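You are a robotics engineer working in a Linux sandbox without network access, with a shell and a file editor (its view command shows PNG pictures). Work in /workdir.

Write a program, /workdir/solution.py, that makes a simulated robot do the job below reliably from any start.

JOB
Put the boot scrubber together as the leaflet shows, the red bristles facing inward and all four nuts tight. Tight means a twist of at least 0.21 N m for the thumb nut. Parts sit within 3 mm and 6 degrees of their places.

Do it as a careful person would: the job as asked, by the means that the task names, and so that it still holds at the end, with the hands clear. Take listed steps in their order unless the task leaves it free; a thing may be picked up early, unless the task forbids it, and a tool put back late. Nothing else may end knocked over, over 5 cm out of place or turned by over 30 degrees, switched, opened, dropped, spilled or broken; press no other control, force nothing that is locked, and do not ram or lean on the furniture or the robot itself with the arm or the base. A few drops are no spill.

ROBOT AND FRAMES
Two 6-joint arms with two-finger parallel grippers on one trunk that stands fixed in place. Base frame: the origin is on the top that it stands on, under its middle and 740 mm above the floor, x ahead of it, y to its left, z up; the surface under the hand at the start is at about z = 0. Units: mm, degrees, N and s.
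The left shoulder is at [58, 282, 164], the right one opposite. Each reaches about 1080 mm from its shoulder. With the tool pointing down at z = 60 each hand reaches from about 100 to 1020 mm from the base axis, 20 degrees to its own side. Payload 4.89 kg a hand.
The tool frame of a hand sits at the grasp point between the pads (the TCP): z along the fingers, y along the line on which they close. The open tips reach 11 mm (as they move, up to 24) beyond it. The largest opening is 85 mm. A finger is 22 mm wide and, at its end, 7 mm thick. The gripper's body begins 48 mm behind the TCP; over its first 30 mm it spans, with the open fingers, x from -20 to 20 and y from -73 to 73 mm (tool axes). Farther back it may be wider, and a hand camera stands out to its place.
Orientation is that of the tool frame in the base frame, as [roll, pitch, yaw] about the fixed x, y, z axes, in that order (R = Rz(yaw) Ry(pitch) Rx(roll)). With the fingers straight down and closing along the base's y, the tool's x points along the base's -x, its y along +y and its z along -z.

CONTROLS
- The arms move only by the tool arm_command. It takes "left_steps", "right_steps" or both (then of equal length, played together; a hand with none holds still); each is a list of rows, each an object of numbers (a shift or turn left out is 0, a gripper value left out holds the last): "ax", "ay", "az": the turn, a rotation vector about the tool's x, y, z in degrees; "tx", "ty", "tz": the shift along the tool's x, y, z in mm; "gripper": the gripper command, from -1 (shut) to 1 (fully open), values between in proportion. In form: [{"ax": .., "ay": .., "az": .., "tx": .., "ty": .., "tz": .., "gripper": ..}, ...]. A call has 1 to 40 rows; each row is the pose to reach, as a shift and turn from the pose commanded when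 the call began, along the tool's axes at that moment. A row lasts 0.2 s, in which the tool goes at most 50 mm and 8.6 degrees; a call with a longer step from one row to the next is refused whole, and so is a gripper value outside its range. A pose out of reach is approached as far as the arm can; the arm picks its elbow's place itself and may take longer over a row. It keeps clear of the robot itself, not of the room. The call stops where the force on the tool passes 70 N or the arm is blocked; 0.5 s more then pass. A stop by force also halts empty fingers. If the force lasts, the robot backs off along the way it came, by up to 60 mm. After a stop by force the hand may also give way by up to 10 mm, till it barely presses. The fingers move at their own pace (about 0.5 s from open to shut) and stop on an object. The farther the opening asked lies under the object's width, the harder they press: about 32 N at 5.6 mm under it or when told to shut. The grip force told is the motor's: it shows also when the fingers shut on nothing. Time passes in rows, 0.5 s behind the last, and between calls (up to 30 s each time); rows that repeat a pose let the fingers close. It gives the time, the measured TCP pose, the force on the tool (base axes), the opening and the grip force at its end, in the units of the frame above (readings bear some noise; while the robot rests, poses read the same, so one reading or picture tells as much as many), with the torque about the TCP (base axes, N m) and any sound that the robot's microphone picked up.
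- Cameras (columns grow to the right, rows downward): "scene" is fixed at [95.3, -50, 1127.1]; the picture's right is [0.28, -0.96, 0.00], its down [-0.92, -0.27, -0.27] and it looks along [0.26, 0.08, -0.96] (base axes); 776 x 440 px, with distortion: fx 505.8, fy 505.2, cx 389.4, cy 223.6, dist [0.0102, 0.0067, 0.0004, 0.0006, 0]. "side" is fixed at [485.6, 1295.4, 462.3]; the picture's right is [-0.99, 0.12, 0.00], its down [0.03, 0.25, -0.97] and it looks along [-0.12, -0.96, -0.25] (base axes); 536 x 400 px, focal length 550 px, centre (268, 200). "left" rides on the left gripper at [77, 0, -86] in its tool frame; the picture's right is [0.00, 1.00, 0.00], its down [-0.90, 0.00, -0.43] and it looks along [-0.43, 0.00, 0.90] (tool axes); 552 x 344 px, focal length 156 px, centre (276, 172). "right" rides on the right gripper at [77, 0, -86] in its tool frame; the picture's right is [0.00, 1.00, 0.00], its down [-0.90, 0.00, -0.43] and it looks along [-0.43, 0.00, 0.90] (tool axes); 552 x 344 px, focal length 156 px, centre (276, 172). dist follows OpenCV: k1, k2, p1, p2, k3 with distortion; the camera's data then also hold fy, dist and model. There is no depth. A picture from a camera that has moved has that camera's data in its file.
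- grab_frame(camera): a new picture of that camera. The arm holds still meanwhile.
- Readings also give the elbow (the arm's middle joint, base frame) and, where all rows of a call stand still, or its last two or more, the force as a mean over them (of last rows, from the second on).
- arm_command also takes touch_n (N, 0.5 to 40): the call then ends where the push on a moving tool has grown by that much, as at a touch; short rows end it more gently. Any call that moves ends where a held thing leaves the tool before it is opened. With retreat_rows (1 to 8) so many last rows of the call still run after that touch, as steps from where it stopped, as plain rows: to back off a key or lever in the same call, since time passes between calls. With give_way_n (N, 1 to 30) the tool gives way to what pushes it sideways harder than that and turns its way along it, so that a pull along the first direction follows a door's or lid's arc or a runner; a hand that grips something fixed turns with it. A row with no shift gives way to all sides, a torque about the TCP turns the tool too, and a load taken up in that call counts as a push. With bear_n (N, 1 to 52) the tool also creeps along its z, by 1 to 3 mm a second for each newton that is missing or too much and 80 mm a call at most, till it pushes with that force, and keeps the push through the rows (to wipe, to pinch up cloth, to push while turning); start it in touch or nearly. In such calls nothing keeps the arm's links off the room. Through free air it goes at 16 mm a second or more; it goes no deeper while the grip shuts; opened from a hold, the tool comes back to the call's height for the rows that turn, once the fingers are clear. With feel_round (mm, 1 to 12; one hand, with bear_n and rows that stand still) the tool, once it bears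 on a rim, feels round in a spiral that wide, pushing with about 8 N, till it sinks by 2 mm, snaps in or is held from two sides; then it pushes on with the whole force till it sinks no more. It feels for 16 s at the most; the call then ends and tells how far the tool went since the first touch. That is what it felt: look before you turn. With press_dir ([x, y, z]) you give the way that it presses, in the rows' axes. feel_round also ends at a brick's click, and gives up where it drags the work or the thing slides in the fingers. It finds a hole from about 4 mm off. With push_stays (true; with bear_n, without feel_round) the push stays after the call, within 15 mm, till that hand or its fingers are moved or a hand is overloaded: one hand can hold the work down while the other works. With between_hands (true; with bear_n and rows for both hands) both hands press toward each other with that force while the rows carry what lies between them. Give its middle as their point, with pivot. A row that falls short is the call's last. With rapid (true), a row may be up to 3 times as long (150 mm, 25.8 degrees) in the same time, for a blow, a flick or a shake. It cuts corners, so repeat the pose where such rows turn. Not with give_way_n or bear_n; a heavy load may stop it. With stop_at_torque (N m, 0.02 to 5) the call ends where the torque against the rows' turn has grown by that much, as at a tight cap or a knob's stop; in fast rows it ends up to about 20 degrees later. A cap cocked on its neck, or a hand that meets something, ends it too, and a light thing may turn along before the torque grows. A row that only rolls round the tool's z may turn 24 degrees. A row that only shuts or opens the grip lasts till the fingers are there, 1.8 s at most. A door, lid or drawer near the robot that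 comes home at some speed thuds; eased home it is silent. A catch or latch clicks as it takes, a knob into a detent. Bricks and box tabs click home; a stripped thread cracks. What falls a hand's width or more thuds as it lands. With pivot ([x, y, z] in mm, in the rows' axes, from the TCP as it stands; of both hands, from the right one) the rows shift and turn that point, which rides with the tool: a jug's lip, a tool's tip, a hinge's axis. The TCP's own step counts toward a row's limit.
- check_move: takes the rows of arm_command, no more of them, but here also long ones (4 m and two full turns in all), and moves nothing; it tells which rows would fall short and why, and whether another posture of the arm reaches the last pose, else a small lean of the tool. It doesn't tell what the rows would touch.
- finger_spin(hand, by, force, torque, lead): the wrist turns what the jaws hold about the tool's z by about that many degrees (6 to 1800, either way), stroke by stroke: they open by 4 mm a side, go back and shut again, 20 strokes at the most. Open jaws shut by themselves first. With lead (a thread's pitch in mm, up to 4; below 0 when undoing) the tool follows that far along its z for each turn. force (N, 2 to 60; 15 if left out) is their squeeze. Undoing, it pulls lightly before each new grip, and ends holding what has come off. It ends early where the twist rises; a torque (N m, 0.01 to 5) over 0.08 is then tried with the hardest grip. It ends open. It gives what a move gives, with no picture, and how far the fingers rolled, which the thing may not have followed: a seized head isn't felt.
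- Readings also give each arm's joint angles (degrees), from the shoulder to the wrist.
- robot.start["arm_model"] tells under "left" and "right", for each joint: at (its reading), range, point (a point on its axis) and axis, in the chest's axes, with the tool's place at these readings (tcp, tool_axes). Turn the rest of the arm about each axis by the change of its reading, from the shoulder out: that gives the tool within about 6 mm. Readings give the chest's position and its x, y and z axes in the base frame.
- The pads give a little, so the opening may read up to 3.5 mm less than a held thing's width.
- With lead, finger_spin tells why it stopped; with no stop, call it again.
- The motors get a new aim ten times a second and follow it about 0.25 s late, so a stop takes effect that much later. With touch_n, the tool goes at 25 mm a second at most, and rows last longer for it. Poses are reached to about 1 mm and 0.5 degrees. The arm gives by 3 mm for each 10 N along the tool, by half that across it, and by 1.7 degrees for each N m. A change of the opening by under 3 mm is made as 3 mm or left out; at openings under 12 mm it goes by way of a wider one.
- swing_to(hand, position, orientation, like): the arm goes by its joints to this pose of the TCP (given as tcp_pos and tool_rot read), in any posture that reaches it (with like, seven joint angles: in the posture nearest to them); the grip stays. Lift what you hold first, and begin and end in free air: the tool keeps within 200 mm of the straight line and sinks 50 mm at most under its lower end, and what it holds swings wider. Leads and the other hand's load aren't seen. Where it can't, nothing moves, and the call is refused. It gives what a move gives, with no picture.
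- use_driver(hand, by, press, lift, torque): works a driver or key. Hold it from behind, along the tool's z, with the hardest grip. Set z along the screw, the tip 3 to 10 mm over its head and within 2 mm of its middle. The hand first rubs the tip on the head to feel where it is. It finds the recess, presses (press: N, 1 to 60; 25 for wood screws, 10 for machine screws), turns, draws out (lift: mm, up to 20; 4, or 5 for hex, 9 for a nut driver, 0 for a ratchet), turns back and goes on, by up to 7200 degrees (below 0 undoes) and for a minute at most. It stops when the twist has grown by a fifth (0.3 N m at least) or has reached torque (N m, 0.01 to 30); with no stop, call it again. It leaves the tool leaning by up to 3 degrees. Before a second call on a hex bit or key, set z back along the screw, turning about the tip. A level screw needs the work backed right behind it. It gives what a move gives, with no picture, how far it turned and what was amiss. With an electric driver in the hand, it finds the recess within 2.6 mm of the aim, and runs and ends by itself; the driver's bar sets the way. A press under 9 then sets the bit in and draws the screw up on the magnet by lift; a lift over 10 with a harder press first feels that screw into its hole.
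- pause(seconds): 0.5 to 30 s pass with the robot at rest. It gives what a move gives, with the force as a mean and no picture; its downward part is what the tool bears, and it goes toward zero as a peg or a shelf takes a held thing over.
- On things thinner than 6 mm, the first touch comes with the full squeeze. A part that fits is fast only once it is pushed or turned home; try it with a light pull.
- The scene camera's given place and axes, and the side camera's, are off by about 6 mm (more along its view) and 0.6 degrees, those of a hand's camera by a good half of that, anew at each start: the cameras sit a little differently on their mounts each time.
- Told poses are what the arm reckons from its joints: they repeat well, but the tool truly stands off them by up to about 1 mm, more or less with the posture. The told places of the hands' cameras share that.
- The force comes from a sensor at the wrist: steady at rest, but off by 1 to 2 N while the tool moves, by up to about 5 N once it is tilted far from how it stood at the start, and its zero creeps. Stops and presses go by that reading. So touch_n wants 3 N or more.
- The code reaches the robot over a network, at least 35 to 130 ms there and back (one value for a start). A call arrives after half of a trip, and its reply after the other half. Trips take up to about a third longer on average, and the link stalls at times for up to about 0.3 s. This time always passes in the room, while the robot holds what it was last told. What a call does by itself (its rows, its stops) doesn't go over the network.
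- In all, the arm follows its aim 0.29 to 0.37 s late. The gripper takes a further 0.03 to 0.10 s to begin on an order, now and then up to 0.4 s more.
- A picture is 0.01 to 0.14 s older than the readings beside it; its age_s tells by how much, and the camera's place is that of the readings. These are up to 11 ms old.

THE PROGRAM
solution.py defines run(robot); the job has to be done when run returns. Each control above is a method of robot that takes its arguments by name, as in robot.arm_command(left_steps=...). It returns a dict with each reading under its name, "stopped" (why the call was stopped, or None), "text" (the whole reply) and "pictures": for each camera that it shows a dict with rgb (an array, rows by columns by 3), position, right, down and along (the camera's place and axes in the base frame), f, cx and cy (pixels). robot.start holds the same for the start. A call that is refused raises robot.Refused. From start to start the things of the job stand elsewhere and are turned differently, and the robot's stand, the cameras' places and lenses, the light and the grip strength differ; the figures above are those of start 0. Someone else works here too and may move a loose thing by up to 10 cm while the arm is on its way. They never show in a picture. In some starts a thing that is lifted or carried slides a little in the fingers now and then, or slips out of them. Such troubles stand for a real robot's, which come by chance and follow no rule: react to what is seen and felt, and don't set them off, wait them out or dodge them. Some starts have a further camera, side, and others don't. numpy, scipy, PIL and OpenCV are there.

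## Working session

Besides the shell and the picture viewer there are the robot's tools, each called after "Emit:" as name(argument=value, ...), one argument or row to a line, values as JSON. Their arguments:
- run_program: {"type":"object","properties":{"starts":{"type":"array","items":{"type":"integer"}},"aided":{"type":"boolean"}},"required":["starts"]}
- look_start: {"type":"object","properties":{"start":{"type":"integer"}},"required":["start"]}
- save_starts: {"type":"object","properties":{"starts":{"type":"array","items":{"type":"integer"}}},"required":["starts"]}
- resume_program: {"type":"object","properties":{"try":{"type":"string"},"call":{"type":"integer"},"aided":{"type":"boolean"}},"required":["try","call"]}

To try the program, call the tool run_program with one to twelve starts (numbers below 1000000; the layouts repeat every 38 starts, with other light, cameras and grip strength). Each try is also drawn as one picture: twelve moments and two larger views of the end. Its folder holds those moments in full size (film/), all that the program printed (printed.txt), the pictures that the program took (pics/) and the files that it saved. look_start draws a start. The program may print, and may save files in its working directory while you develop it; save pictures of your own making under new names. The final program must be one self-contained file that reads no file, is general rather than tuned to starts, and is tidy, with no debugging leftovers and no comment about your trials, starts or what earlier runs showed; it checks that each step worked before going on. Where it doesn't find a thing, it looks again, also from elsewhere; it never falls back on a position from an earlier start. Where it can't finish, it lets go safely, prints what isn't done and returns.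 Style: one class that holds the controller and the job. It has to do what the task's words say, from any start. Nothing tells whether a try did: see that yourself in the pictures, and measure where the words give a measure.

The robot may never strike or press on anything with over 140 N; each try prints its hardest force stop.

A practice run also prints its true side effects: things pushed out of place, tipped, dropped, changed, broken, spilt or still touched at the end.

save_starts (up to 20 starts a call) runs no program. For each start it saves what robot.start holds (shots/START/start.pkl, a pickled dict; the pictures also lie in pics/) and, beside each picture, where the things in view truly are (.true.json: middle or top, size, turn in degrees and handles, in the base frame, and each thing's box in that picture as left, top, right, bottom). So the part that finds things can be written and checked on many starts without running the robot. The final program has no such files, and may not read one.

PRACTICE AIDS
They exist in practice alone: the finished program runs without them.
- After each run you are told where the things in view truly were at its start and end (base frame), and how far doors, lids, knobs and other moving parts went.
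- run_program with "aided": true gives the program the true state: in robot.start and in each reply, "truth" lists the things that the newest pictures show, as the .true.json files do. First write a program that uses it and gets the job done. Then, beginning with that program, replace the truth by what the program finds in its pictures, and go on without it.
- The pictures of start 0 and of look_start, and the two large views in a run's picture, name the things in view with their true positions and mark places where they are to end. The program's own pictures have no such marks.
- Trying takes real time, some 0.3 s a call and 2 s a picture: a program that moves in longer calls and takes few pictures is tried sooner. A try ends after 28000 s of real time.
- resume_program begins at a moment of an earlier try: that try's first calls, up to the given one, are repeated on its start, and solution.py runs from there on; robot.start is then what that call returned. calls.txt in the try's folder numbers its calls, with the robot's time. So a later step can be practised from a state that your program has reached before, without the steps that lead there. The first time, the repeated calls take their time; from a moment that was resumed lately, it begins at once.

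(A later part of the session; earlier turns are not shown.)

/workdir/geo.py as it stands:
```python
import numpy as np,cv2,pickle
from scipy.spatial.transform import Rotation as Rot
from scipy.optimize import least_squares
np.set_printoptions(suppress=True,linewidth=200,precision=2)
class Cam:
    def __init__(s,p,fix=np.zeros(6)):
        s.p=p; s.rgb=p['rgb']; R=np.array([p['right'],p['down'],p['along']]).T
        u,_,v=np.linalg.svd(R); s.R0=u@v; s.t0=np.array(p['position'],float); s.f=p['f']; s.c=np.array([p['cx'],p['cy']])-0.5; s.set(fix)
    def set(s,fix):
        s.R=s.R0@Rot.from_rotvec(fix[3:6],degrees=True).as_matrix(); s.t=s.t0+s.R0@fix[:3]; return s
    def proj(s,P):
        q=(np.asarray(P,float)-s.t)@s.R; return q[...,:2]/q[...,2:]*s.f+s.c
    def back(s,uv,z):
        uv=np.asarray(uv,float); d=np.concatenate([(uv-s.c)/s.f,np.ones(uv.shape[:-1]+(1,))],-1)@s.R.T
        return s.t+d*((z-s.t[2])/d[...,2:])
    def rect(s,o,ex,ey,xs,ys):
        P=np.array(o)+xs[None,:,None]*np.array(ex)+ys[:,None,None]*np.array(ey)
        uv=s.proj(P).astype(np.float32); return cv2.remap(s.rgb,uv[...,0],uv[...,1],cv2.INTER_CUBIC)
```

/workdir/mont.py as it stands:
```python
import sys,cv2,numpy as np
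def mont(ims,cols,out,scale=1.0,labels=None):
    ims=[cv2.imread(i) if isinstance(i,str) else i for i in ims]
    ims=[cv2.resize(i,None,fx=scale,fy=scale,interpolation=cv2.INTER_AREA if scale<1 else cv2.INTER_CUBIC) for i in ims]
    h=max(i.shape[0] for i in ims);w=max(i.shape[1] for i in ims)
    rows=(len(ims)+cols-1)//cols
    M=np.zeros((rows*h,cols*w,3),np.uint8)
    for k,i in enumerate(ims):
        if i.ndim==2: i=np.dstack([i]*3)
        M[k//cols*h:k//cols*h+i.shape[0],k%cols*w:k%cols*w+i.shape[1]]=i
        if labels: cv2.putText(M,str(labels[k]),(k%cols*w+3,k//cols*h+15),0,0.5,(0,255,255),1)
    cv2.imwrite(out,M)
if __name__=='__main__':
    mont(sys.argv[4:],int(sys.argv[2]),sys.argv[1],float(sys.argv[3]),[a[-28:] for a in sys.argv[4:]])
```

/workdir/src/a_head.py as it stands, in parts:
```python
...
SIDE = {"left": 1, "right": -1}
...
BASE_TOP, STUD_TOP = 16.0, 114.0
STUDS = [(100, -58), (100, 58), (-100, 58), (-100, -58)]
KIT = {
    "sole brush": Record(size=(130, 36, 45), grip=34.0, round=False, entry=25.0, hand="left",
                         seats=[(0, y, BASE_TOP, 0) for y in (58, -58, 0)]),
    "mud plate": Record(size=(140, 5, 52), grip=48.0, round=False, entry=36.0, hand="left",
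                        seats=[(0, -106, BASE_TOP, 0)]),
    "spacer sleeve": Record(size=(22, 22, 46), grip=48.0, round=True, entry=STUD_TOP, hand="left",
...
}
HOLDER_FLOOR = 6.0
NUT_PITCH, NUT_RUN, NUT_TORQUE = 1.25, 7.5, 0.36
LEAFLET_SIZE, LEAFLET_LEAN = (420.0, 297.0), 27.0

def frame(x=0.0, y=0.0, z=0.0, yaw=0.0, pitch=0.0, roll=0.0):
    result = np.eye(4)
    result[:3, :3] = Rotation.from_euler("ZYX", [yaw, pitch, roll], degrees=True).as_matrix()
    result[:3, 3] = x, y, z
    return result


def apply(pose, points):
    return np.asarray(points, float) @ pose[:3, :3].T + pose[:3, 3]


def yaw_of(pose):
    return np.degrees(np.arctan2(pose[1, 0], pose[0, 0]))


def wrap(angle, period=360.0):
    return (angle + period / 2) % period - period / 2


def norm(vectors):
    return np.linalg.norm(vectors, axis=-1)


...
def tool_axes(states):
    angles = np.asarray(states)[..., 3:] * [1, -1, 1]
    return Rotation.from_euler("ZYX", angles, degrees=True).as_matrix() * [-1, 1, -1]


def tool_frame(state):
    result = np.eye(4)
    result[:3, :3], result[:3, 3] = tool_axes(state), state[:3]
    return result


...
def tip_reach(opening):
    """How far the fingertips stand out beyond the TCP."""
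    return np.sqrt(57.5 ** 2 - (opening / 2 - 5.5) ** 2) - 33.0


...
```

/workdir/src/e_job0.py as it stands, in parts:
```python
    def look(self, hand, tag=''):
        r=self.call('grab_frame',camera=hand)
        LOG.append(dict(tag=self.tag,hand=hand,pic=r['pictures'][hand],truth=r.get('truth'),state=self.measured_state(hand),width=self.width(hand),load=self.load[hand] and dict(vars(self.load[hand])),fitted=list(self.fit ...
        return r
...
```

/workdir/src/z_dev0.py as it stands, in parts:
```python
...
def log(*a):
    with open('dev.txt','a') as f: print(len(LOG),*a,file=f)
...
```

View /workdir/v/a.png

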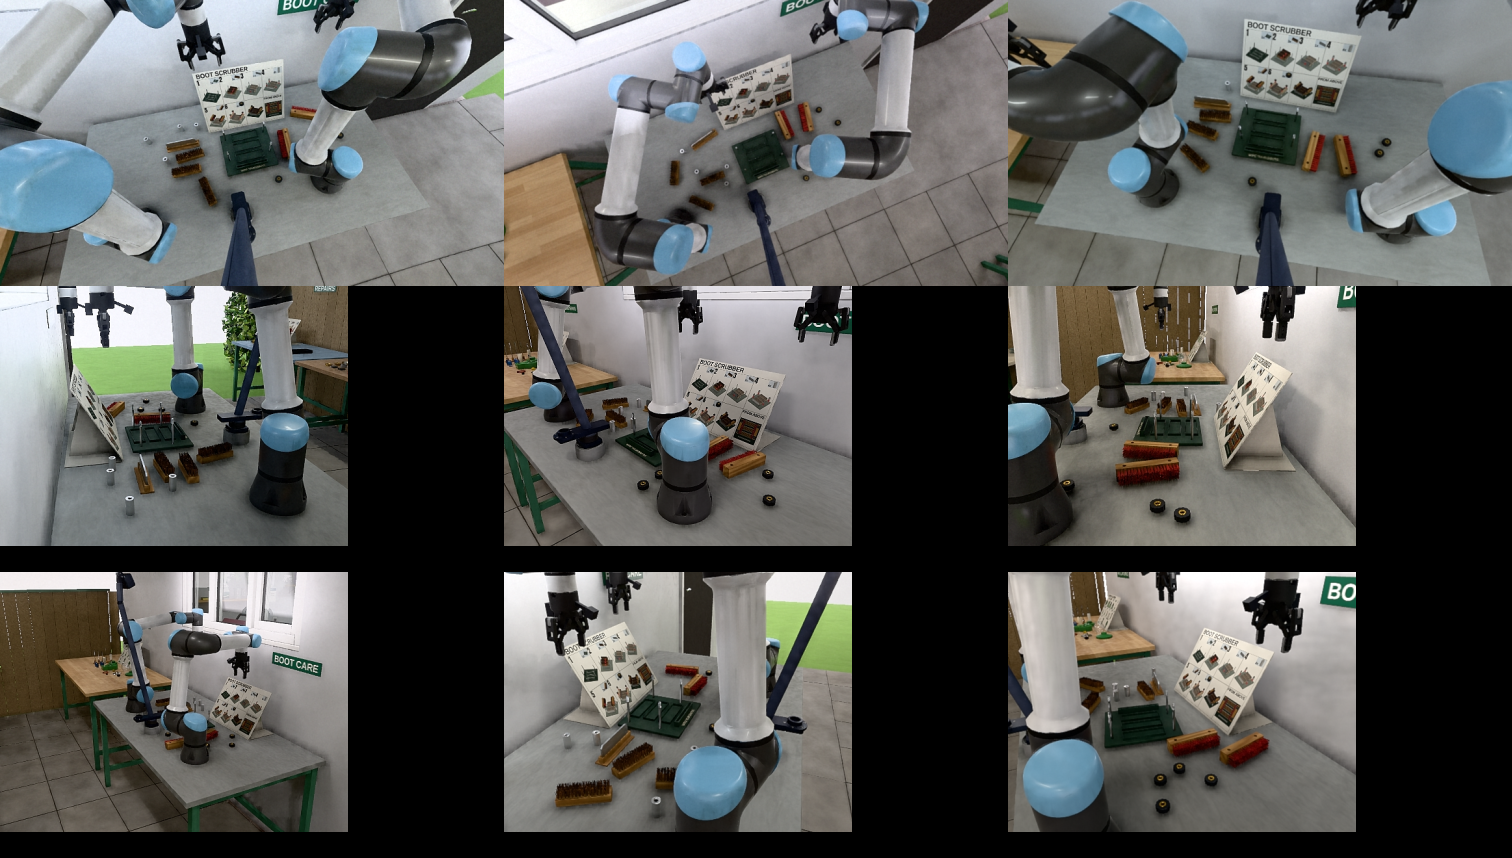

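```bash
cd /workdir && rm -rf runs/008_*/log.pkl && cat > g1.py <<'E'
from geo import *; from mont import mont
ims=[]
for s in range(38,50):
    L=pickle.load(open(f'runs/009_start{s}/log.pkl','rb'))
    for kind,n in (('sole brush',1),('mud plate',1),('side brush',1),('spacer sleeve',1),('thumb nut',1)):
        c=[e for e in L if e['tag']=='inspect '+kind]; im=np.zeros((150,128,3),np.uint8)
        if c:
            if kind in('spacer sleeve','thumb nut'):
                im=np.vstack([cv2.resize(e['pic']['rgb'][120:170,233:319],(128,75),interpolation=cv2.INTER_CUBIC) for e in (c[0],c[2])])
            else: im=cv2.resize(c[0]['pic']['rgb'][0:200,191:361],(128,150),interpolation=cv2.INTER_AREA)
        ims.append(im[...,::-1].copy())
mont(ims,10,'v/a.png',1.15)
E
python g1.py
```

```text
(no output)
```

View /workdir/v/a.png

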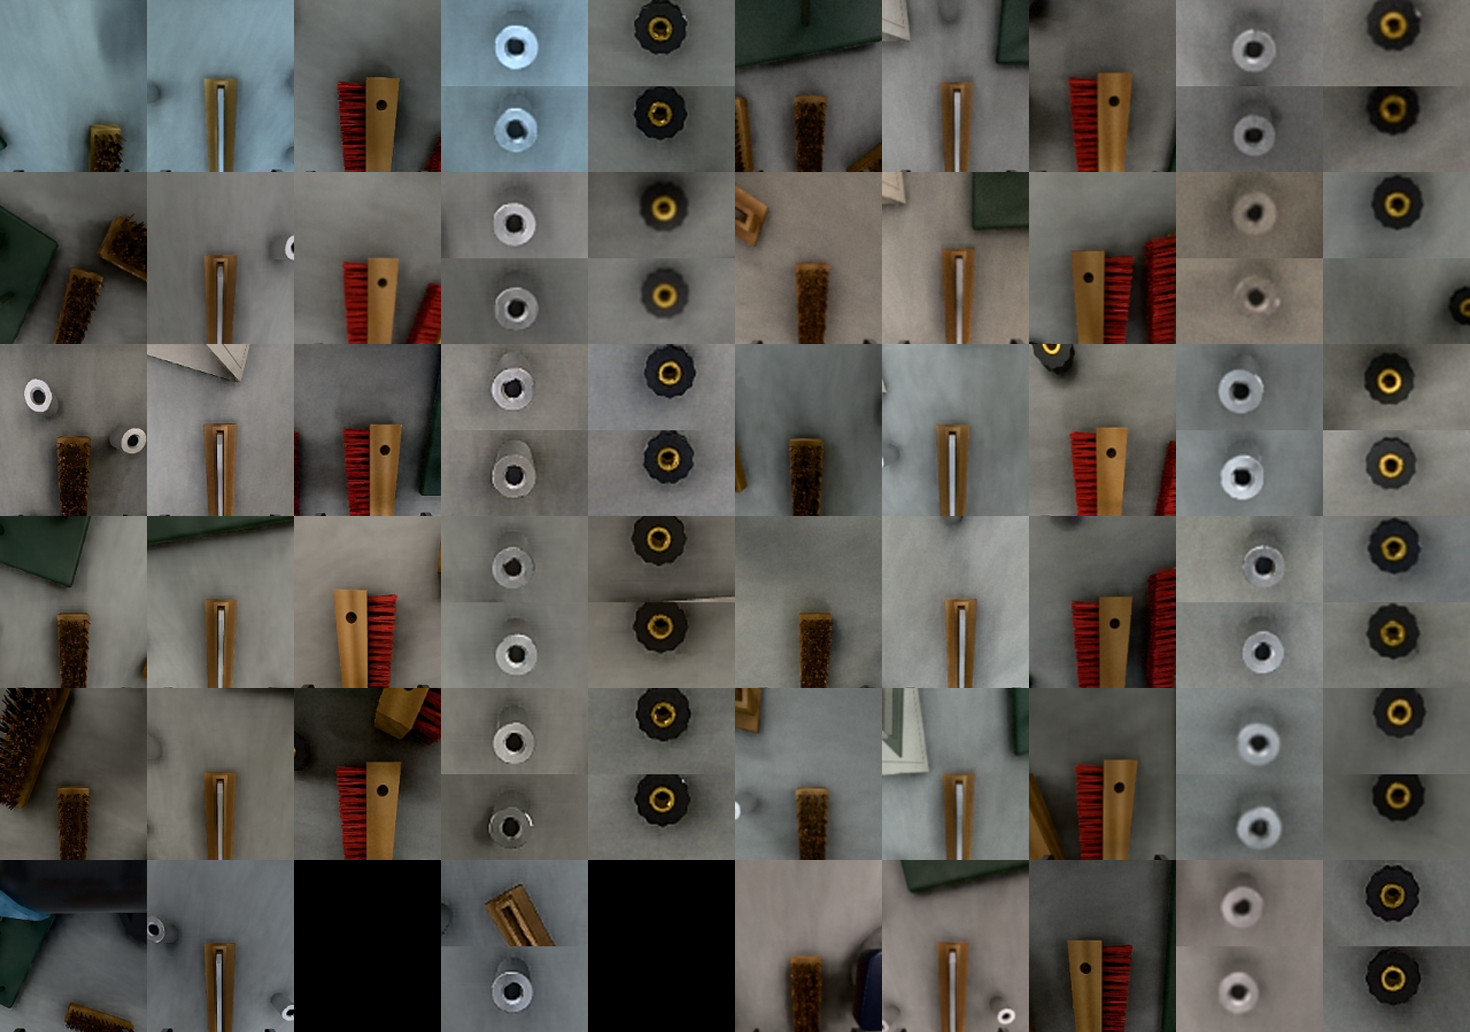

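```bash
cd /workdir && cat > g2.py <<'E'
from geo import *; from mont import mont
ims=[];lab=[]
for s,ks in ((41,(8,9)),(42,(61,62)),(45,(58,)),(47,(16,)),(44,(0,1)),(38,(8,))):
    L=pickle.load(open(f'runs/009_start{s}/log.pkl','rb'))
    for k in ks: ims.append(L[k]['pic']['rgb'][...,::-1].copy()); lab.append(f"{s} {k} {L[k]['tag']}")
mont(ims,3,'v/a.png',0.9,lab)
E
python g2.py
```

```text
(no output)
```

View /workdir/v/a.png

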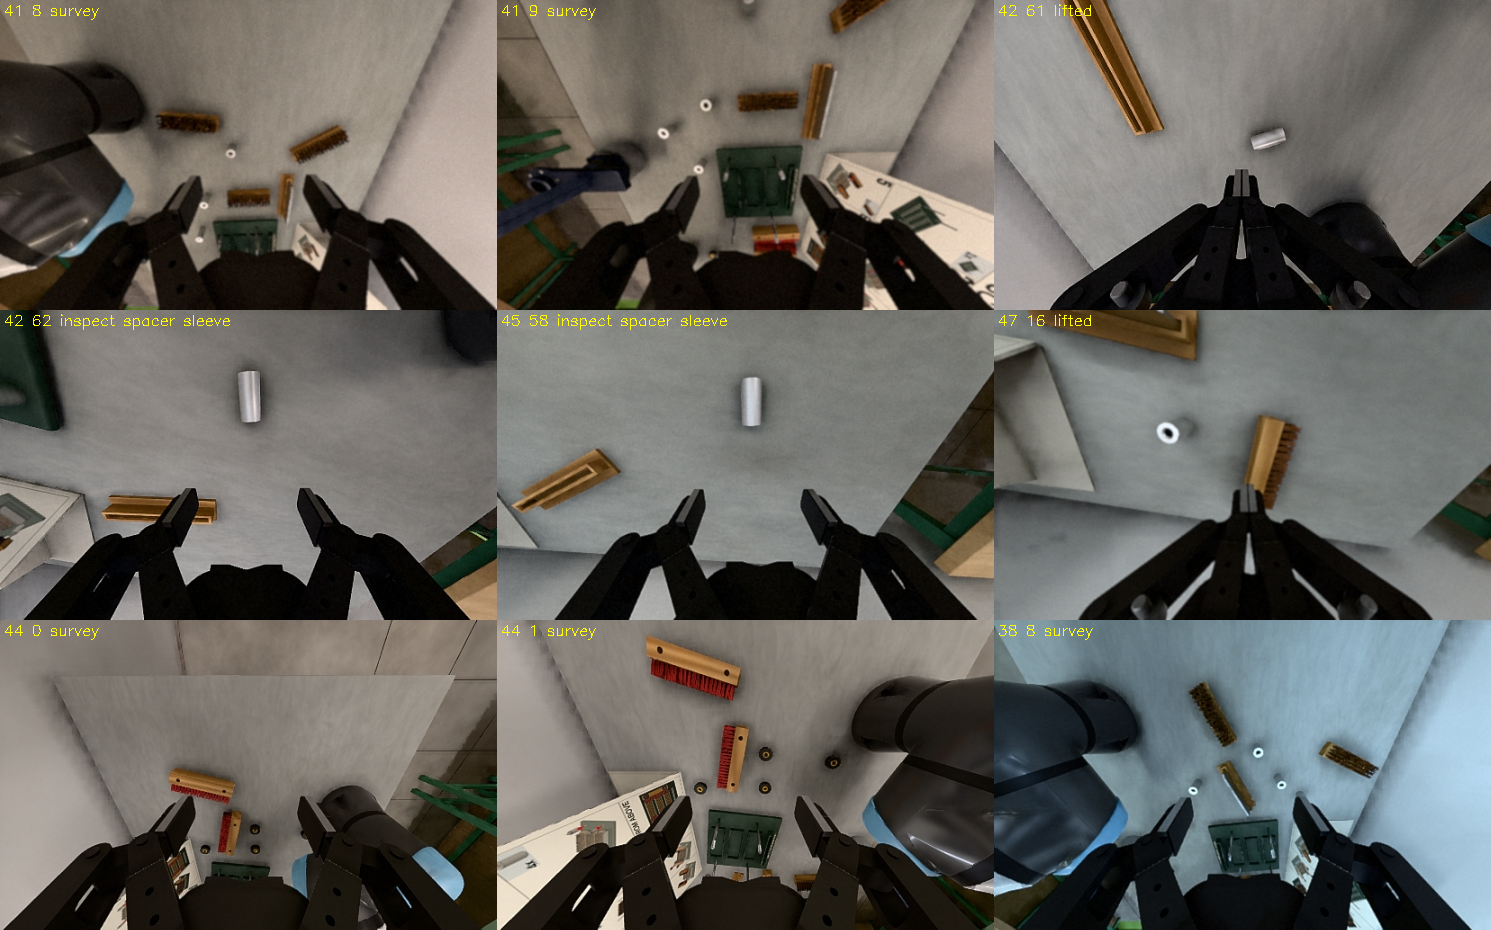

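```bash
cd /workdir && cat > g2.py <<'E'
from geo import *; from mont import mont
ims=[];lab=[]
L=pickle.load(open(f'runs/009_start44/log.pkl','rb'))
ks=[3,11]+[[i for i,e in enumerate(L) if e['tag']=='over' and e['load']['kind']==k][-1] for k in ('sole brush','mud plate','spacer sleeve','side brush','thumb nut')]+[len(L)-1]
for k in ks: ims.append(L[k]['pic']['rgb'][30:300,140:412,::-1].copy()); lab.append(f"{k} {L[k]['tag']}")
mont(ims,4,'v/a.png',1.4,lab)
E
python g2.py
```

```text
(no output)
```

View /workdir/v/a.png

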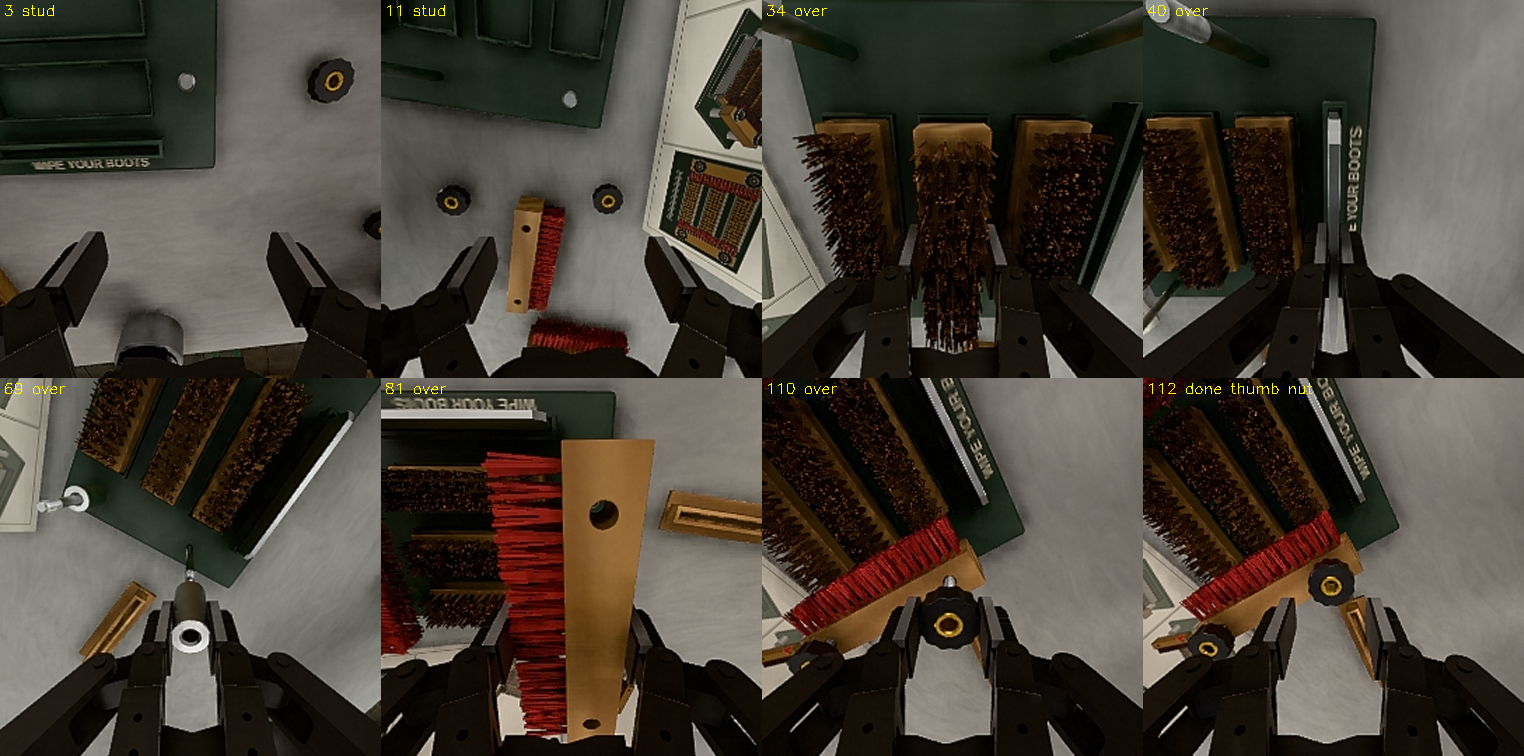

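```bash
cd /workdir && cat > src/b_vision.py <<'E'


# ------------------------------------------------------------------------ seeing
# Things are found by drawing their models into a hand camera's view and shifting them until the
# drawing agrees with the picture. Colours are relative to the grey of the bench.

# Material: red, green, blue, and how much darker and brighter than that it may look.
MATERIALS = {
    "bench": (1, 1, 1, 0.7, 1.2), "green": (0.27, 0.42, 0.33, 0.3, 1.8), "print": (0.8, 0.85, 0.72, 0.8, 2),
    "mirror": (1, 1, 1, 0.1, 2.5), "steel": (1.3, 1.3, 1.3, 0.7, 2.4), "dark": (0.2, 0.2, 0.2, 0.1, 2.2),
    "wood": (1.2, 0.8, 0.38, 0.35, 1.7), "brown": (0.4, 0.23, 0.1, 0.3, 1.7), "red": (0.9, 0.18, 0.13, 0.3, 1.8),
    "brass": (1.2, 0.85, 0.25, 0.4, 2), "paper": (1.5, 1.45, 1.35, 0.5, 1.8),
}
# Red, green and blue are compared as brightness and two hues; brightness varies most and counts least.
CHANNELS = np.array([[0.2, 0.7, 0.45], [0.2, 0.0, -0.9], [0.2, -0.7, 0.45]], np.float32)
COLOURS = np.array([values[:3] for values in MATERIALS.values()], np.float32) @ CHANNELS
GAINS = np.array([values[3:] for values in MATERIALS.values()])


def box(material, length, width, bottom, top, x=0.0, y=0.0, is_round=False):
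    return Record(material=list(MATERIALS).index(material), pose=frame(x, y, (bottom + top) / 2),
                  half=np.array([length, width, top - bottom]) / 2, round=is_round)


def rod(material, diameter, bottom, top, x=0.0, y=0.0):
    return box(material, diameter, diameter, bottom, top, x, y, True)


MODELS = {
    "base": [box("green", 249, 224, 0, 14, y=-20.5), box("green", 150, 14, 14, 35, y=-106),
             box("print", 112, 10, 15, 16, y=-123)]
            + [rod("steel", 7.2, STUD_TOP - 3, STUD_TOP, x, y) for x, y in STUDS],
    "holder": [box("wood", 160, 40, 0, 6), box("wood", 152, 16, 6, 24), box("brown", 142, 7, 23, 24.1)],
    "leaflet": [box("paper", 2, LEAFLET_SIZE[0], 0, LEAFLET_SIZE[1])],
    "sole brush": [box("wood", 130, 36, 0, 21), box("brown", 124, 31, 21, 42)],
    "mud plate": [box("mirror", 140, 5, 0, 44), box("mirror", 128, 5, 44, 51), box("steel", 124, 5, 51, 52)],
    "spacer sleeve": [rod("mirror", 22, 0.5, 45.5), rod("steel", 21.8, 0, 46), rod("dark", 10, -0.1, 46.1)],
    "side brush": [box("wood", 160, 28, 0, 36, y=-13), box("red", 152, 25, 2, 34, y=13.5)]
                  + [rod("dark", 9.5, -0.1, 36.1, x, -13) for x in (-58, 58)],
    "thumb nut": [rod("dark", 32, 1, 18), rod("brass", 15, 0, 19), rod("dark", 8, -0.1, 19.1)],
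}
CORNERS = np.array(list(itertools.product((-1, 1), repeat=3)))


def placed(solids, pose):
    return [Record(**{**vars(solid), "pose": pose @ solid.pose}) for solid in solids]


def nudged(pose, change):
    """The pose shifted by change[:3] and turned by change[3:], both along its own axes."""
    step = frame(*change[:3])
    step[:3, :3] = Rotation.from_rotvec(change[3:], degrees=True).as_matrix()
    return pose @ step


def camera_of(view):
    return nudged(view.told, view.mount)


def project(view, points):
    local = apply(np.linalg.inv(camera_of(view)), points)
    return local[..., :2] / np.maximum(local[..., 2:], 5) * view.focal + view.centre


def window_of(view, solids, margin):
    pixels = project(view, np.concatenate([apply(solid.pose, CORNERS * solid.half) for solid in solids]))
    low, high = (np.clip(end, 0, view.rays.shape[1::-1]).astype(int) for end in (pixels.min(0) - margin, pixels.max(0) + margin + 2))
    return np.s_[low[1]:high[1], low[0]:high[0]]


def cast(view, solids, window=np.s_[0:, 0:]):
    """For each pixel of the window: the depth of the nearest solid and which face of which material it shows."""
    camera = camera_of(view)
    depth = np.zeros(view.rays.shape[:2], np.float32)
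    depth[window] = np.inf
    face = np.zeros(depth.shape, np.uint8)
    for solid in solids:
        patch = window_of(view, [solid], 1)
        inside = depth[patch] > 0
        local = np.linalg.inv(solid.pose) @ camera
        eye, rays = local[:3, 3] / solid.half, view.rays[patch][inside] @ local[:3, :3].T / solid.half + 1e-12
        middle, reach = -eye / rays, 1 / np.abs(rays)
        if solid.round:
            square = rays[:, 0] ** 2 + rays[:, 1] ** 2
            middle[:, 0] = middle[:, 1] = -rays[:, :2] @ eye[:2] / square
            spread = middle[:, 0] ** 2 - (eye[:2] @ eye[:2] - 1) / square
            reach[:, 0] = reach[:, 1] = np.sign(spread) * np.sqrt(np.abs(spread))
        entry = (middle - reach).max(1)
        hit = (entry > 0) & (entry < np.minimum((middle + reach).min(1), depth[patch][inside]))
        inside[inside] = hit
        depth[patch][inside] = entry[hit]
        face[patch][inside] = 3 * solid.material + (middle - reach)[hit].argmax(1)
    return depth[window], face[window]


def blurred(image, sigma):
    return cv2.GaussianBlur(image.astype(np.float32), (0, 0), sigma)


def grown(mask, by):
    disc = cv2.getStructuringElement(cv2.MORPH_ELLIPSE, (2 * int(by) + 1,) * 2)
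    return cv2.dilate(mask.astype(np.uint8), disc) > 0


def make_view(picture, mount, tool, opening, body, scene):
    """A picture made ready for measuring: without the robot, and evenly lit like a grey bench."""
    height, width = picture["rgb"].shape[:2]
    told = frame(*picture["position"])
    told[:3, :3] = Rotation.from_matrix(np.array([picture[key] for key in ("right", "down", "along")]).T).as_matrix()
    view = Record(told=told, mount=mount, focal=picture["f"], centre=np.array([picture["cx"], picture["cy"]]) - 0.5)
    pixels = np.dstack(np.meshgrid(np.arange(width), np.arange(height)))
    dither = pixels @ np.array([[0.7549, 0.4142], [0.5698, 0.7321]]) % 1 - 0.5
    view.rays = np.dstack([(pixels + dither - view.centre) / view.focal, np.ones((height, width))])

    tip = tip_reach(opening)
    gripper = [box("dark", 42, 160, -130, -46)]
    for side in (-1, 1):
        gripper += [box("dark", 24, 15, tip - 40, tip + 1, y=side * (opening / 2 + 7.5)),
                    box("dark", 42, 45 + opening / 4, -60, tip - 35, y=side * (25 + 3 * opening / 8))]
    hidden = np.isfinite(cast(view, placed(gripper, tool) + body)[0])
    view.valid = ~hidden

    camera = camera_of(view)
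    rays = view.rays @ camera[:3, :3].T
    ground = camera[:2, 3] + rays[..., :2] * camera[2, 3] / np.maximum(-rays[..., 2:], 0.01)
    bench = ~grown(hidden | np.isfinite(cast(view, scene)[0]), 3) & (np.abs(ground - BENCH_MIDDLE) < BENCH_HALF).all(-1)
    rgb = picture["rgb"].astype(np.float32) + 1
    smooth = blurred(rgb, 1.5)
    light = smooth.mean(-1)
    bench &= light > 0.55 * np.percentile(light[bench], 75)
    tint = np.median((smooth / light[..., None])[bench], axis=0)
    bench &= norm(smooth / light[..., None] - tint) < 0.09
    level = np.median(light[bench])
    for sigma, tolerance in ((25, 0.6), (9, 0.3)):
        even = bench & (np.abs(np.log(light / level)) < tolerance)
        level = (blurred(light * even, sigma) + 0.03 * level) / (blurred(even, sigma) + 0.03)
    view.image = (rgb / tint / level[..., None]).astype(np.float32) @ CHANNELS
    return view


def painted(faces, seen, zone, sigma):
    """The faces in their materials' colours, each as bright as it is seen."""
    present = np.unique(faces)
    cover = np.array([blurred(faces == face, np.hypot(sigma, 0.6)) for face in present])
    material = present // 3 % len(MATERIALS)
    colours, shares = COLOURS[material], cover[:, zone]
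    gains = np.linalg.solve(shares @ shares.T * (colours @ colours.T) + 0.01 * np.eye(len(present)),
                            (shares @ seen[zone] * colours).sum(1) + 0.01)
    return np.tensordot(cover, colours * np.clip(gains, *GAINS[material].T)[:, None], (0, 0))


def compare(view, solids, scene, sigma):
    """Draws the solids into the scene and sets the drawing beside the picture; None if too little is in view."""
    window = window_of(view, solids, 3 * sigma + 4)
    (depth, faces), (scene_depth, scene_faces) = cast(view, solids, window), cast(view, scene, window)
    own = depth < scene_depth
    if min(own.shape) < 5 or (own & view.valid[window]).sum() < 25:
        return None
    zone = grown(own, 2 * sigma + 1) & view.valid[window]
    seen = blurred(view.image[window], sigma)
    drawn = painted(np.where(own, faces + 3 * len(MATERIALS), scene_faces), seen, zone, sigma)
    nearest = ndimage.distance_transform_edt(~own, return_distances=False, return_indices=True)
    depth = ndimage.minimum_filter(depth[tuple(nearest)], 3)
    return Record(seen=seen, drawn=drawn, zone=zone, scene_faces=scene_faces,
                  points=(view.rays[window] * depth[..., None])[zone], shown=view.valid[window][own].mean())


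def likeness(view, solids, scene):
    """Which share of the picture's difference from the known scene the solids explain (1 at best)."""
    match = compare(view, solids, scene, 1.0)
    if match is None:
        return 0.0
    without = painted(match.scene_faces, match.seen, match.zone, 1.0)
    rest, whole = (((match.seen - image)[match.zone] ** 2).mean() + 1e-4 for image in (match.drawn, without))
    return (1 - rest / whole) * min(1.0, 0.4 + match.shown)


def align(views, model, pose, freedoms, scene=(), sigmas=(3, 2, 1.4, 1, 1, 1), mount=None):
    """The pose at which the model agrees best with the views.

    freedoms: rows of shifts and turns along the pose's axes that it may make. A camera mount that
    the views share is corrected along with the pose if it is given.
    """
    count = len(freedoms)
    for sigma in sigmas:
        slopes, errors = [], []
        for view in views:
            match = compare(view, placed(model, pose), scene, sigma)
            if match is None:
                continue
            down, right = (slope[match.zone] for slope in np.gradient(match.drawn, axis=(0, 1)))
            x, y, z = match.points.T[..., None]
            pull = np.dstack([right, down, -(right * x + down * y) / z]) * (view.focal / z)[..., None]
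            to_model = np.linalg.inv(pose) @ camera_of(view)
            push = -pull @ to_model[:3, :3].T
            slope = np.dstack([push, np.radians(np.cross(apply(to_model, match.points)[:, None], push))]) @ freedoms.T
            if mount is not None:
                slope = np.dstack([slope, pull, np.radians(np.cross(match.points[:, None], pull))])
            error = (match.seen - match.drawn)[match.zone]
            trust = 1 / np.hypot(1, norm(error) / (2.5 * np.sqrt((error ** 2).sum(1).mean())))
            slopes.append((slope * trust[:, None, None]).reshape(-1, slope.shape[-1]))
            errors.append((error * trust[:, None]).ravel())
        if not slopes:
            break
        slopes, errors = np.concatenate(slopes), np.concatenate(errors)
        change = np.linalg.solve(slopes.T @ slopes + 1e-4 * np.eye(slopes.shape[1]), slopes.T @ errors)
        pose = nudged(pose, np.clip(change[:count], -8, 8) @ freedoms)
        if mount is not None:
            mount += change[count:]
    return pose


def sliding(pose, turning=True):
    """The freedoms of a thing that rests on something level."""
    axes = pose[:3, :3]
    return np.array([np.r_[axes[0], 0, 0, 0], np.r_[axes[1], 0, 0, 0], np.r_[0, 0, 0, axes[2]]])[:2 + turning]
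E
python - <<'E'
s=open('/workdir/src/a_head.py').read()
s=s.replace("HOLDER_FLOOR = 6.0\n","HOLDER_FLOOR = 6.0\nBENCH_MIDDLE, BENCH_HALF = np.array([310.0, 50.0]), np.array([420.0, 790.0])\n")
open('/workdir/src/a_head.py','w').write(s)
E
cat > vt.py <<'E'
import os
os.environ['OPENBLAS_NUM_THREADS']='1'
exec(open('src/a_head.py').read()+open('src/b_vision.py').read())
import pickle,time,sys
from mont import mont
cv2.setNumThreads(1)
np.set_printoptions(suppress=True,linewidth=200,precision=2)
def true_pose(t):
    k=t['name']; c=t['centre']
    if 'base' in k: return frame(c[0],c[1],0,t['yaw'])@frame(y=20.5)
    if k=='leaflet': return frame(c[0],c[1],0,t['yaw']+90)@frame(x=-96)
    return frame(c[0],c[1],t['foot_top_z'][0],t['yaw']-90*(k=='side brush'))
def load(s,run='009'): return pickle.load(open(f'runs/{run}_start{s}/log.pkl','rb'))
def first(L,name):
    return next((true_pose(t) for e in L for t in e['truth'] if name in t['name']),None)
def mk(e,mount,scene=(),body=[]): return make_view(e['pic'],mount,tool_frame(e['state']),e['width'],body,scene)
INV=np.linalg.inv(CHANNELS)
def show(im): return np.clip(im@INV*120,0,255).astype(np.uint8)[...,::-1].copy()
def pair(m,k=1):
    z=np.where(m.zone,1,.5)[...,None]
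    return cv2.resize(np.hstack([show(m.seen*z),show(m.drawn*z),show((m.seen-m.drawn)*m.zone[...,None]*2+COLOURS[0])]),None,fx=k,fy=k,interpolation=cv2.INTER_NEAREST)
E
cat > t7.py <<'E'
exec(open('vt.py').read())
R={}
for s in map(int,sys.argv[1:]):
    L=load(s); B=first(L,'base'); sc=placed(MODELS['leaflet'],first(L,'leaflet')@frame(pitch=27)); P={}
    for h in SIDE:
        t0=time.time(); m=np.zeros(6); V=[mk(e,m,sc+placed(MODELS['base'],B)) for e in L if e['hand']==h and e['tag']=='stud']; t1=time.time()
        p=align(V,MODELS['base'],B,sliding(B),sc,(4,3,2,1.4,1,1,1),m); P[h]=p; R[s,h]=(m,p)
        d=np.linalg.inv(B)@p
        # stud tips alone
        tips=[]
        for v in V:
            x,y=min(STUDS,key=lambda q:norm(apply(p,[*q,0])[:2]-v.told[:2,3])); q=p@frame(x,y)
            f=align([v],[rod('steel',7.2,113.5,114)],q,sliding(q,False),placed(MODELS['base'][:1],p),(1,1,1)); tips.append((np.linalg.inv(q)@f)[:2,3])
        print(s,h,m,d[:2,3],'%.2f'%yaw_of(d),np.array([likeness(v,placed(MODELS['base'],p),sc) for v in V]),np.array(tips).round(1).tolist(),'%.1f %.1f'%(t1-t0,time.time()-t1))
    d=np.linalg.inv(P['left'])@P['right']; print('   L-R',d[:2,3],'%.2f'%yaw_of(d))
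cv2.imwrite('v/a.png',pair(compare(V[0],placed(MODELS['base'],p),sc,.6),2))
E
python t7.py 38 41 44
```

```text
38 left [ 0.96  1.79  2.06 -0.04 -0.12  0.14] [0.53 0.21] 0.09 [0.84 0.9  0.88 0.9 ] [[-0.3, 0.2], [-0.2, -0.1], [-0.7, 0.1], [-0.0, -0.1]] 0.6 2.4
38 right [ 0.54  0.49  3.51  0.03 -0.18  0.12] [0.45 0.23] -0.09 [0.84 0.88 0.91 0.88] [[-0.0, 0.1], [-0.3, 0.2], [-0.2, -0.2], [-0.0, 0.0]] 0.6 2.3
   L-R [-0.09  0.01] -0.18
41 left [-3.01  3.34  1.15 -0.38  0.03  0.83] [-0.05  0.62] -0.75 [0.88 0.92 0.92 0.92] [[0.7, -0.5], [0.2, 0.2], [0.1, -0.7], [-0.3, -0.6]] 0.6 2.6
41 right [ 0.74 -1.26  1.68  0.06 -0.36 -0.12] [-0.62  0.26] -0.57 [0.88 0.92 0.93 0.91] [[-0.1, -0.2], [-0.1, -0.2], [-0.0, -0.1], [0.7, -0.1]] 0.6 2.3
   L-R [-0.57 -0.37] 0.18
44 left [-0.41  0.33 -4.    0.1   0.44 -0.05] [-0.65 -0.57] -0.33 [0.91 0.9  0.86 0.89] [[-0.2, -0.0], [0.6, 0.4], [-0.2, -0.1], [0.2, 0.0]] 0.6 2.1
44 right [ 1.49  2.58  5.86 -0.03 -0.16 -0.02] [-0.41 -0.07] -0.29 [0.9  0.88 0.87 0.87] [[0.4, 0.1], [0.4, 0.1], [-0.1, -0.1], [0.4, 0.0]] 0.6 2.0
   L-R [0.24 0.5 ] 0.03
```

View /workdir/v/a.png

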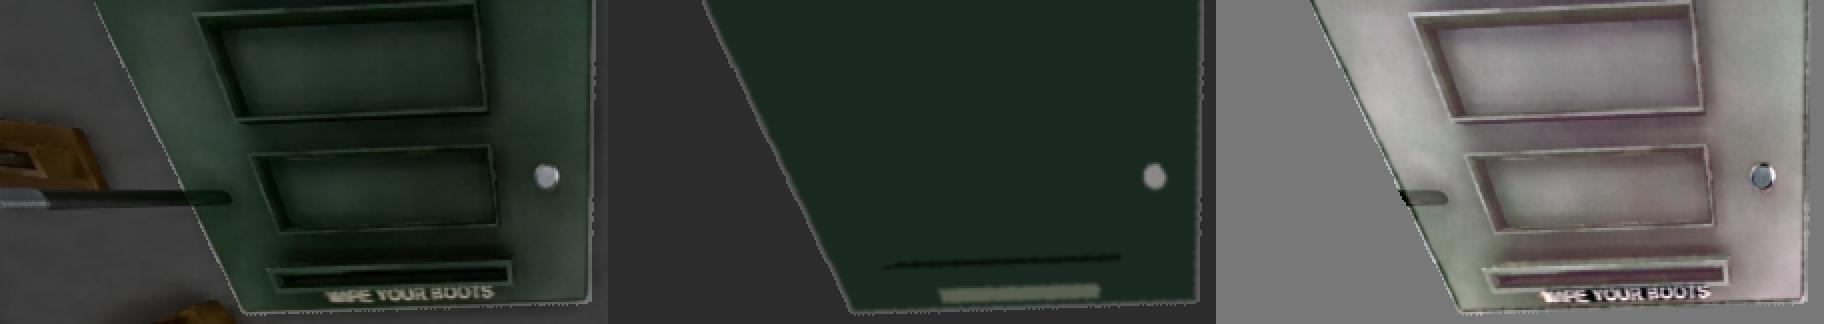

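```bash
cd /workdir && python - <<'E'
s=open('/workdir/src/b_vision.py').read()
s=s.replace("""    zone = grown(own, 2 * sigma + 1) & view.valid[window]
""","""    zone = grown(own, 2 * sigma + 1) & ~grown(~view.valid[window], sigma)
""")
open('/workdir/src/b_vision.py','w').write(s)
E
cat > t8.py <<'E'
exec(open('vt.py').read())
from multiprocessing import Pool
import collections
def one(s):
    L=load(s); B=first(L,'base'); sc=placed(MODELS['leaflet'],first(L,'leaflet')@frame(pitch=27)); M={}; P={}; col=[]; acc=[]
    def colours(v,k,p):
        d,f=cast(v,placed(MODELS[k],p)); ok=np.isfinite(d)&v.valid
        for u in np.unique(f[ok]):
            m=~grown(~(ok&(f==u)),1)
            if m.sum()>8: col.append(((k,list(MATERIALS)[u//3],int(u%3==2)),v.image[m].mean(0)@INV))
    for h in SIDE:
        m=M[h]=np.zeros(6); V=[mk(e,m,sc+placed(MODELS['base'],B)) for e in L if e['hand']==h and e['tag']=='stud']
        P[h]=align(V,MODELS['base'],B,sliding(B),sc,(4,3,2,1.4,1,1,1),m)
        for v in V: colours(v,'base',P[h])
    for e in L:
        if e['tag'].startswith('inspect'):
            k=e['tag'][8:]; v=mk(e,M[e['hand']],sc+placed(MODELS['base'],B)); c=[t for t in e['truth'] if t['name']==k]
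            if not c: continue
            t=min(c,key=lambda t:norm(t['centre'][:2]-(e['state'][:2]+v.told[:2,3])/2)); T=true_pose(t)
            if t['tilt']>1: continue
            mod=MODELS[k]+(placed(MODELS['holder'],frame(z=-6)) if k=='mud plate' else [])
            p=T@frame(3,-2,0,3); p=align([v],mod,p,sliding(p,not KIT[k].round),sc); d=np.linalg.inv(T)@p
            colours(v,k,p)
            acc.append((k,*((p[:3,3]-T[:3,3])@tool_axes(e['state']))[:2],d[1,3],yaw_of(d)*(not KIT[k].round),likeness(v,placed(mod,p),sc)))
    return M,P,col,acc
S=[s for s in range(38,50) if s!=48]
R=Pool(2).map(one,S); pickle.dump({s:r[:2] for s,r in zip(S,R)},open('cal9.pkl','wb'))
m=np.array([r[0][h] for r in R for h in SIDE]); print('mount',m.mean(0),m.std(0))
d=np.array([[*(r[1]['left']-r[1]['right'])[:2,3],wrap(yaw_of(r[1]['left'])-yaw_of(r[1]['right']))] for r in R]); print('L-R',d.mean(0),d.std(0))
C=collections.defaultdict(list)
for r in R:
    for k,c in r[2]: C[k].append(c)
if len(sys.argv)>1:
  for k in sorted(C,key=lambda k:k[1]):
    c=np.array(C[k]); g=c.sum(1); print(k,len(c),np.median(c,0),np.percentile(g/np.median(g),[0,100]),(c/g[:,None]).std(0))
for k in KIT:
    a=np.array([x[1:] for r in R for x in r[3] if x[0]==k]); print(k,len(a),'med',np.median(a,0),'mad',1.48*np.median(abs(a-np.median(a,0)),0),'max',abs(a).max(0),'minlike',np.sort(a[:,-1])[:3])
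E
time python t8.py c
```

```text
mount [-1.18  3.47  1.99  0.32 -0.81  1.47] [ 5.58 15.9   8.52  1.63  3.62  6.6 ]
L-R [-1.55  0.38 -1.61] [4.69 0.87 5.34]
('thumb nut', 'brass', 1) 62 [1.36 1.09 0.44] [0.63 1.44] [0.02 0.01 0.02]
('sole brush', 'brown', 0) 39 [0.92 0.62 0.25] [0.49 1.65] [0.05 0.01 0.06]
('sole brush', 'brown', 1) 44 [0.37 0.2  0.08] [0.68 4.52] [0.07 0.01 0.06]
('spacer sleeve', 'dark', 1) 51 [0.24 0.25 0.27] [0.47 3.98] [0.03 0.01 0.03]
('side brush', 'dark', 1) 25 [0.24 0.11 0.02] [0.38 1.72] [0.03 0.03 0.02]
('thumb nut', 'dark', 1) 62 [0.22 0.2  0.19] [0.48 1.82] [0.03 0.01 0.04]
('thumb nut', 'dark', 0) 3 [0.16 0.15 0.12] [0.98 1.43] [0.01 0.   0.01]
('base', 'green', 0) 70 [0.06 0.14 0.08] [0.36 3.22] [0.06 0.08 0.07]
('base', 'green', 1) 86 [0.25 0.37 0.29] [0.75 1.29] [0.01 0.01 0.02]
('mud plate', 'mirror', 1) 11 [1.28 1.26 1.3 ] [0.76 1.11] [0.   0.   0.01]
('spacer sleeve', 'mirror', 0) 50 [0.77 0.77 0.77] [0.67 1.31] [0.01 0.   0.01]
('mud plate', 'mirror', 0) 1 [0.97 0.97 0.99] [1. 1.] [0. 0. 0.]
('base', 'print', 1) 42 [0.87 0.87 0.77] [0.79 1.27] [0.   0.   0.01]
('side brush', 'red', 1) 25 [0.85 0.15 0.12] [0.74 1.19] [0.03 0.01 0.01]
('side brush', 'red', 0) 2 [0.75 0.13 0.11] [0.93 1.07] [0. 0. 0.]
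('base', 'steel', 1) 86 [1.28 1.29 1.35] [0.32 1.26] [0.01 0.   0.01]
('base', 'steel', 0) 51 [1.11 1.11 1.15] [0.47 1.24] [0.03 0.01 0.02]
('mud plate', 'steel', 1) 11 [1.18 1.2  1.24] [0.77 1.11] [0. 0. 0.]
('spacer sleeve', 'steel', 1) 51 [1.26 1.26 1.3 ] [0.33 1.2 ] [0.01 0.01 0.01]
('sole brush', 'wood', 0) 12 [1.   0.75 0.45] [0.4 1.6] [0.06 0.   0.06]
('sole brush', 'wood', 1) 41 [1.07 0.73 0.34] [0.81 1.39] [0.05 0.01 0.05]
('side brush', 'wood', 1) 25 [1.28 0.92 0.47] [0.85 1.25] [0.01 0.   0.01]
('side brush', 'wood', 0) 2 [0.97 0.67 0.33] [0.85 1.15] [0.01 0.01 0.01]
sole brush 44 med [-0.63 -0.22  0.55 -0.07  0.89] mad [0.9  1.65 1.12 0.89 0.02] max [ 11.05   5.73   5.72  10.94 240.26] minlike [-240.26  -19.07   -9.75]
mud plate 11 med [ 0.48 -0.36  0.36 -0.27  0.91] mad [0.89 1.06 1.06 0.73 0.01] max [3.38 5.78 5.8  3.63 8.19] minlike [-8.19  0.91  0.91]
spacer sleeve 51 med [ 0.32 -0.   -0.2   0.    0.85] mad [0.91 1.22 1.34 0.   0.07] max [ 3.97  4.24  5.25  0.   25.36] minlike [-25.36  -2.02  -0.42]
side brush 25 med [ 0.15 -0.28  0.35 -0.2   0.93] mad [0.42 0.46 0.33 0.34 0.01] max [1.48 1.3  1.1  0.67 0.94] minlike [0.89 0.91 0.91]
thumb nut 62 med [-0.18 -0.2  -0.06  0.    0.93] mad [0.51 0.54 0.45 0.   0.01] max [1.22 1.04 1.29 0.   0.96] minlike [0.86 0.88 0.88]
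real	0m54.863s
user	1m34.758s
sys	0m1.411s
```

```bash
cd /workdir && cat >> t8.py <<'E'
for s,r in zip(S,R):
    a=[np.median([x[1:3] for x in r[3] if KIT[x[0]].hand==h],0) for h in SIDE]
    print(s,r[0]['left'],r[0]['right'],'L-R',(r[1]['left']-r[1]['right'])[:2,3],*a)
E
python t8.py | tail -11
cat > g3.py <<'E'
exec(open('vt.py').read())
C=pickle.load(open('cal9.pkl','rb')); ims=[]
for s in map(int,sys.argv[1:]):
    L=load(s); B=first(L,'base'); sc=placed(MODELS['leaflet'],first(L,'leaflet')@frame(pitch=27))
    ims+=[show(mk(e,np.zeros(6),sc+placed(MODELS['base'],B)).image) for e in L if e['hand']=='left' and e['tag']=='stud']
mont(ims,4,'v/a.png',.65)
E
```

```text
38 [ 0.96  1.79  2.06 -0.04 -0.12  0.14] [ 0.54  0.49  3.51  0.03 -0.18  0.12] L-R [-0.   -0.09] [0.34 0.29] [-0.14 -0.3 ]
39 [-1.48  0.86 -3.   -0.04  0.02 -0.49] [ 1.61  1.74  6.62 -0.08  0.27 -0.22] L-R [-0.08  0.65] [-0.11 -0.22] [-0.04  0.25]
40 [ 1.12 -0.87  1.15 -0.04 -0.38  0.37] [-2.99 -0.39 -8.45  0.33  0.23  0.08] L-R [-0.31  0.16] [-0.5 -1.3] [-0.62  0.07]
41 [-2.98  3.33  1.13 -0.39  0.03  0.83] [ 0.75 -1.24  1.69  0.06 -0.36 -0.12] L-R [-0.38  0.57] [ 0.07 -0.08] [ 0.45 -0.22]
42 [-24.81  75.9   34.56   7.69 -17.34  31.63] [-4.57 -0.76 -3.43 -0.62 -0.27  0.5 ] L-R [-16.37   2.99] [ 0.37 -1.92] [-0.08 -0.38]
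43 [1.18 0.72 3.54 0.03 0.43 0.38] [ 4.13 -1.11 -4.67  0.37 -0.15 -0.14] L-R [-0.09 -0.24] [-0.17 -0.93] [-0.34 -0.4 ]
44 [-0.41  0.33 -4.    0.1   0.44 -0.05] [ 1.49  2.57  5.85 -0.03 -0.16 -0.02] L-R [-0.47  0.31] [ 0.01 -0.36] [-0.1  -0.16]
45 [-2.28 -1.75 -2.61  0.44  0.36 -1.53] [ 0.62 -2.33  1.45 -0.27 -0.02  0.05] L-R [ 0.01 -0.02] [3.26 4.07] [-0.22 -0.64]
46 [ 0.61 -0.51 -0.21  0.7  -0.41  0.34] [-1.04 -0.5   8.81 -0.3  -0.2   0.05] L-R [0.32 0.16] [-0.08 -2.02] [ 0.21 -0.5 ]
47 [-2.29 -2.82 -2.48 -0.14 -0.58  0.8 ] [-1.41  3.15  3.13 -0.25  0.    0.06] L-R [ 0.18 -0.23] [-1.01  0.75] [-0.43  0.29]
49 [ 4.27  1.09 -8.87 -0.43  0.32 -0.17] [ 0.97 -3.36  8.06 -0.    0.15 -0.17] L-R [ 0.19 -0.07] [0.91 0.98] [ 0.06 -0.08]
```

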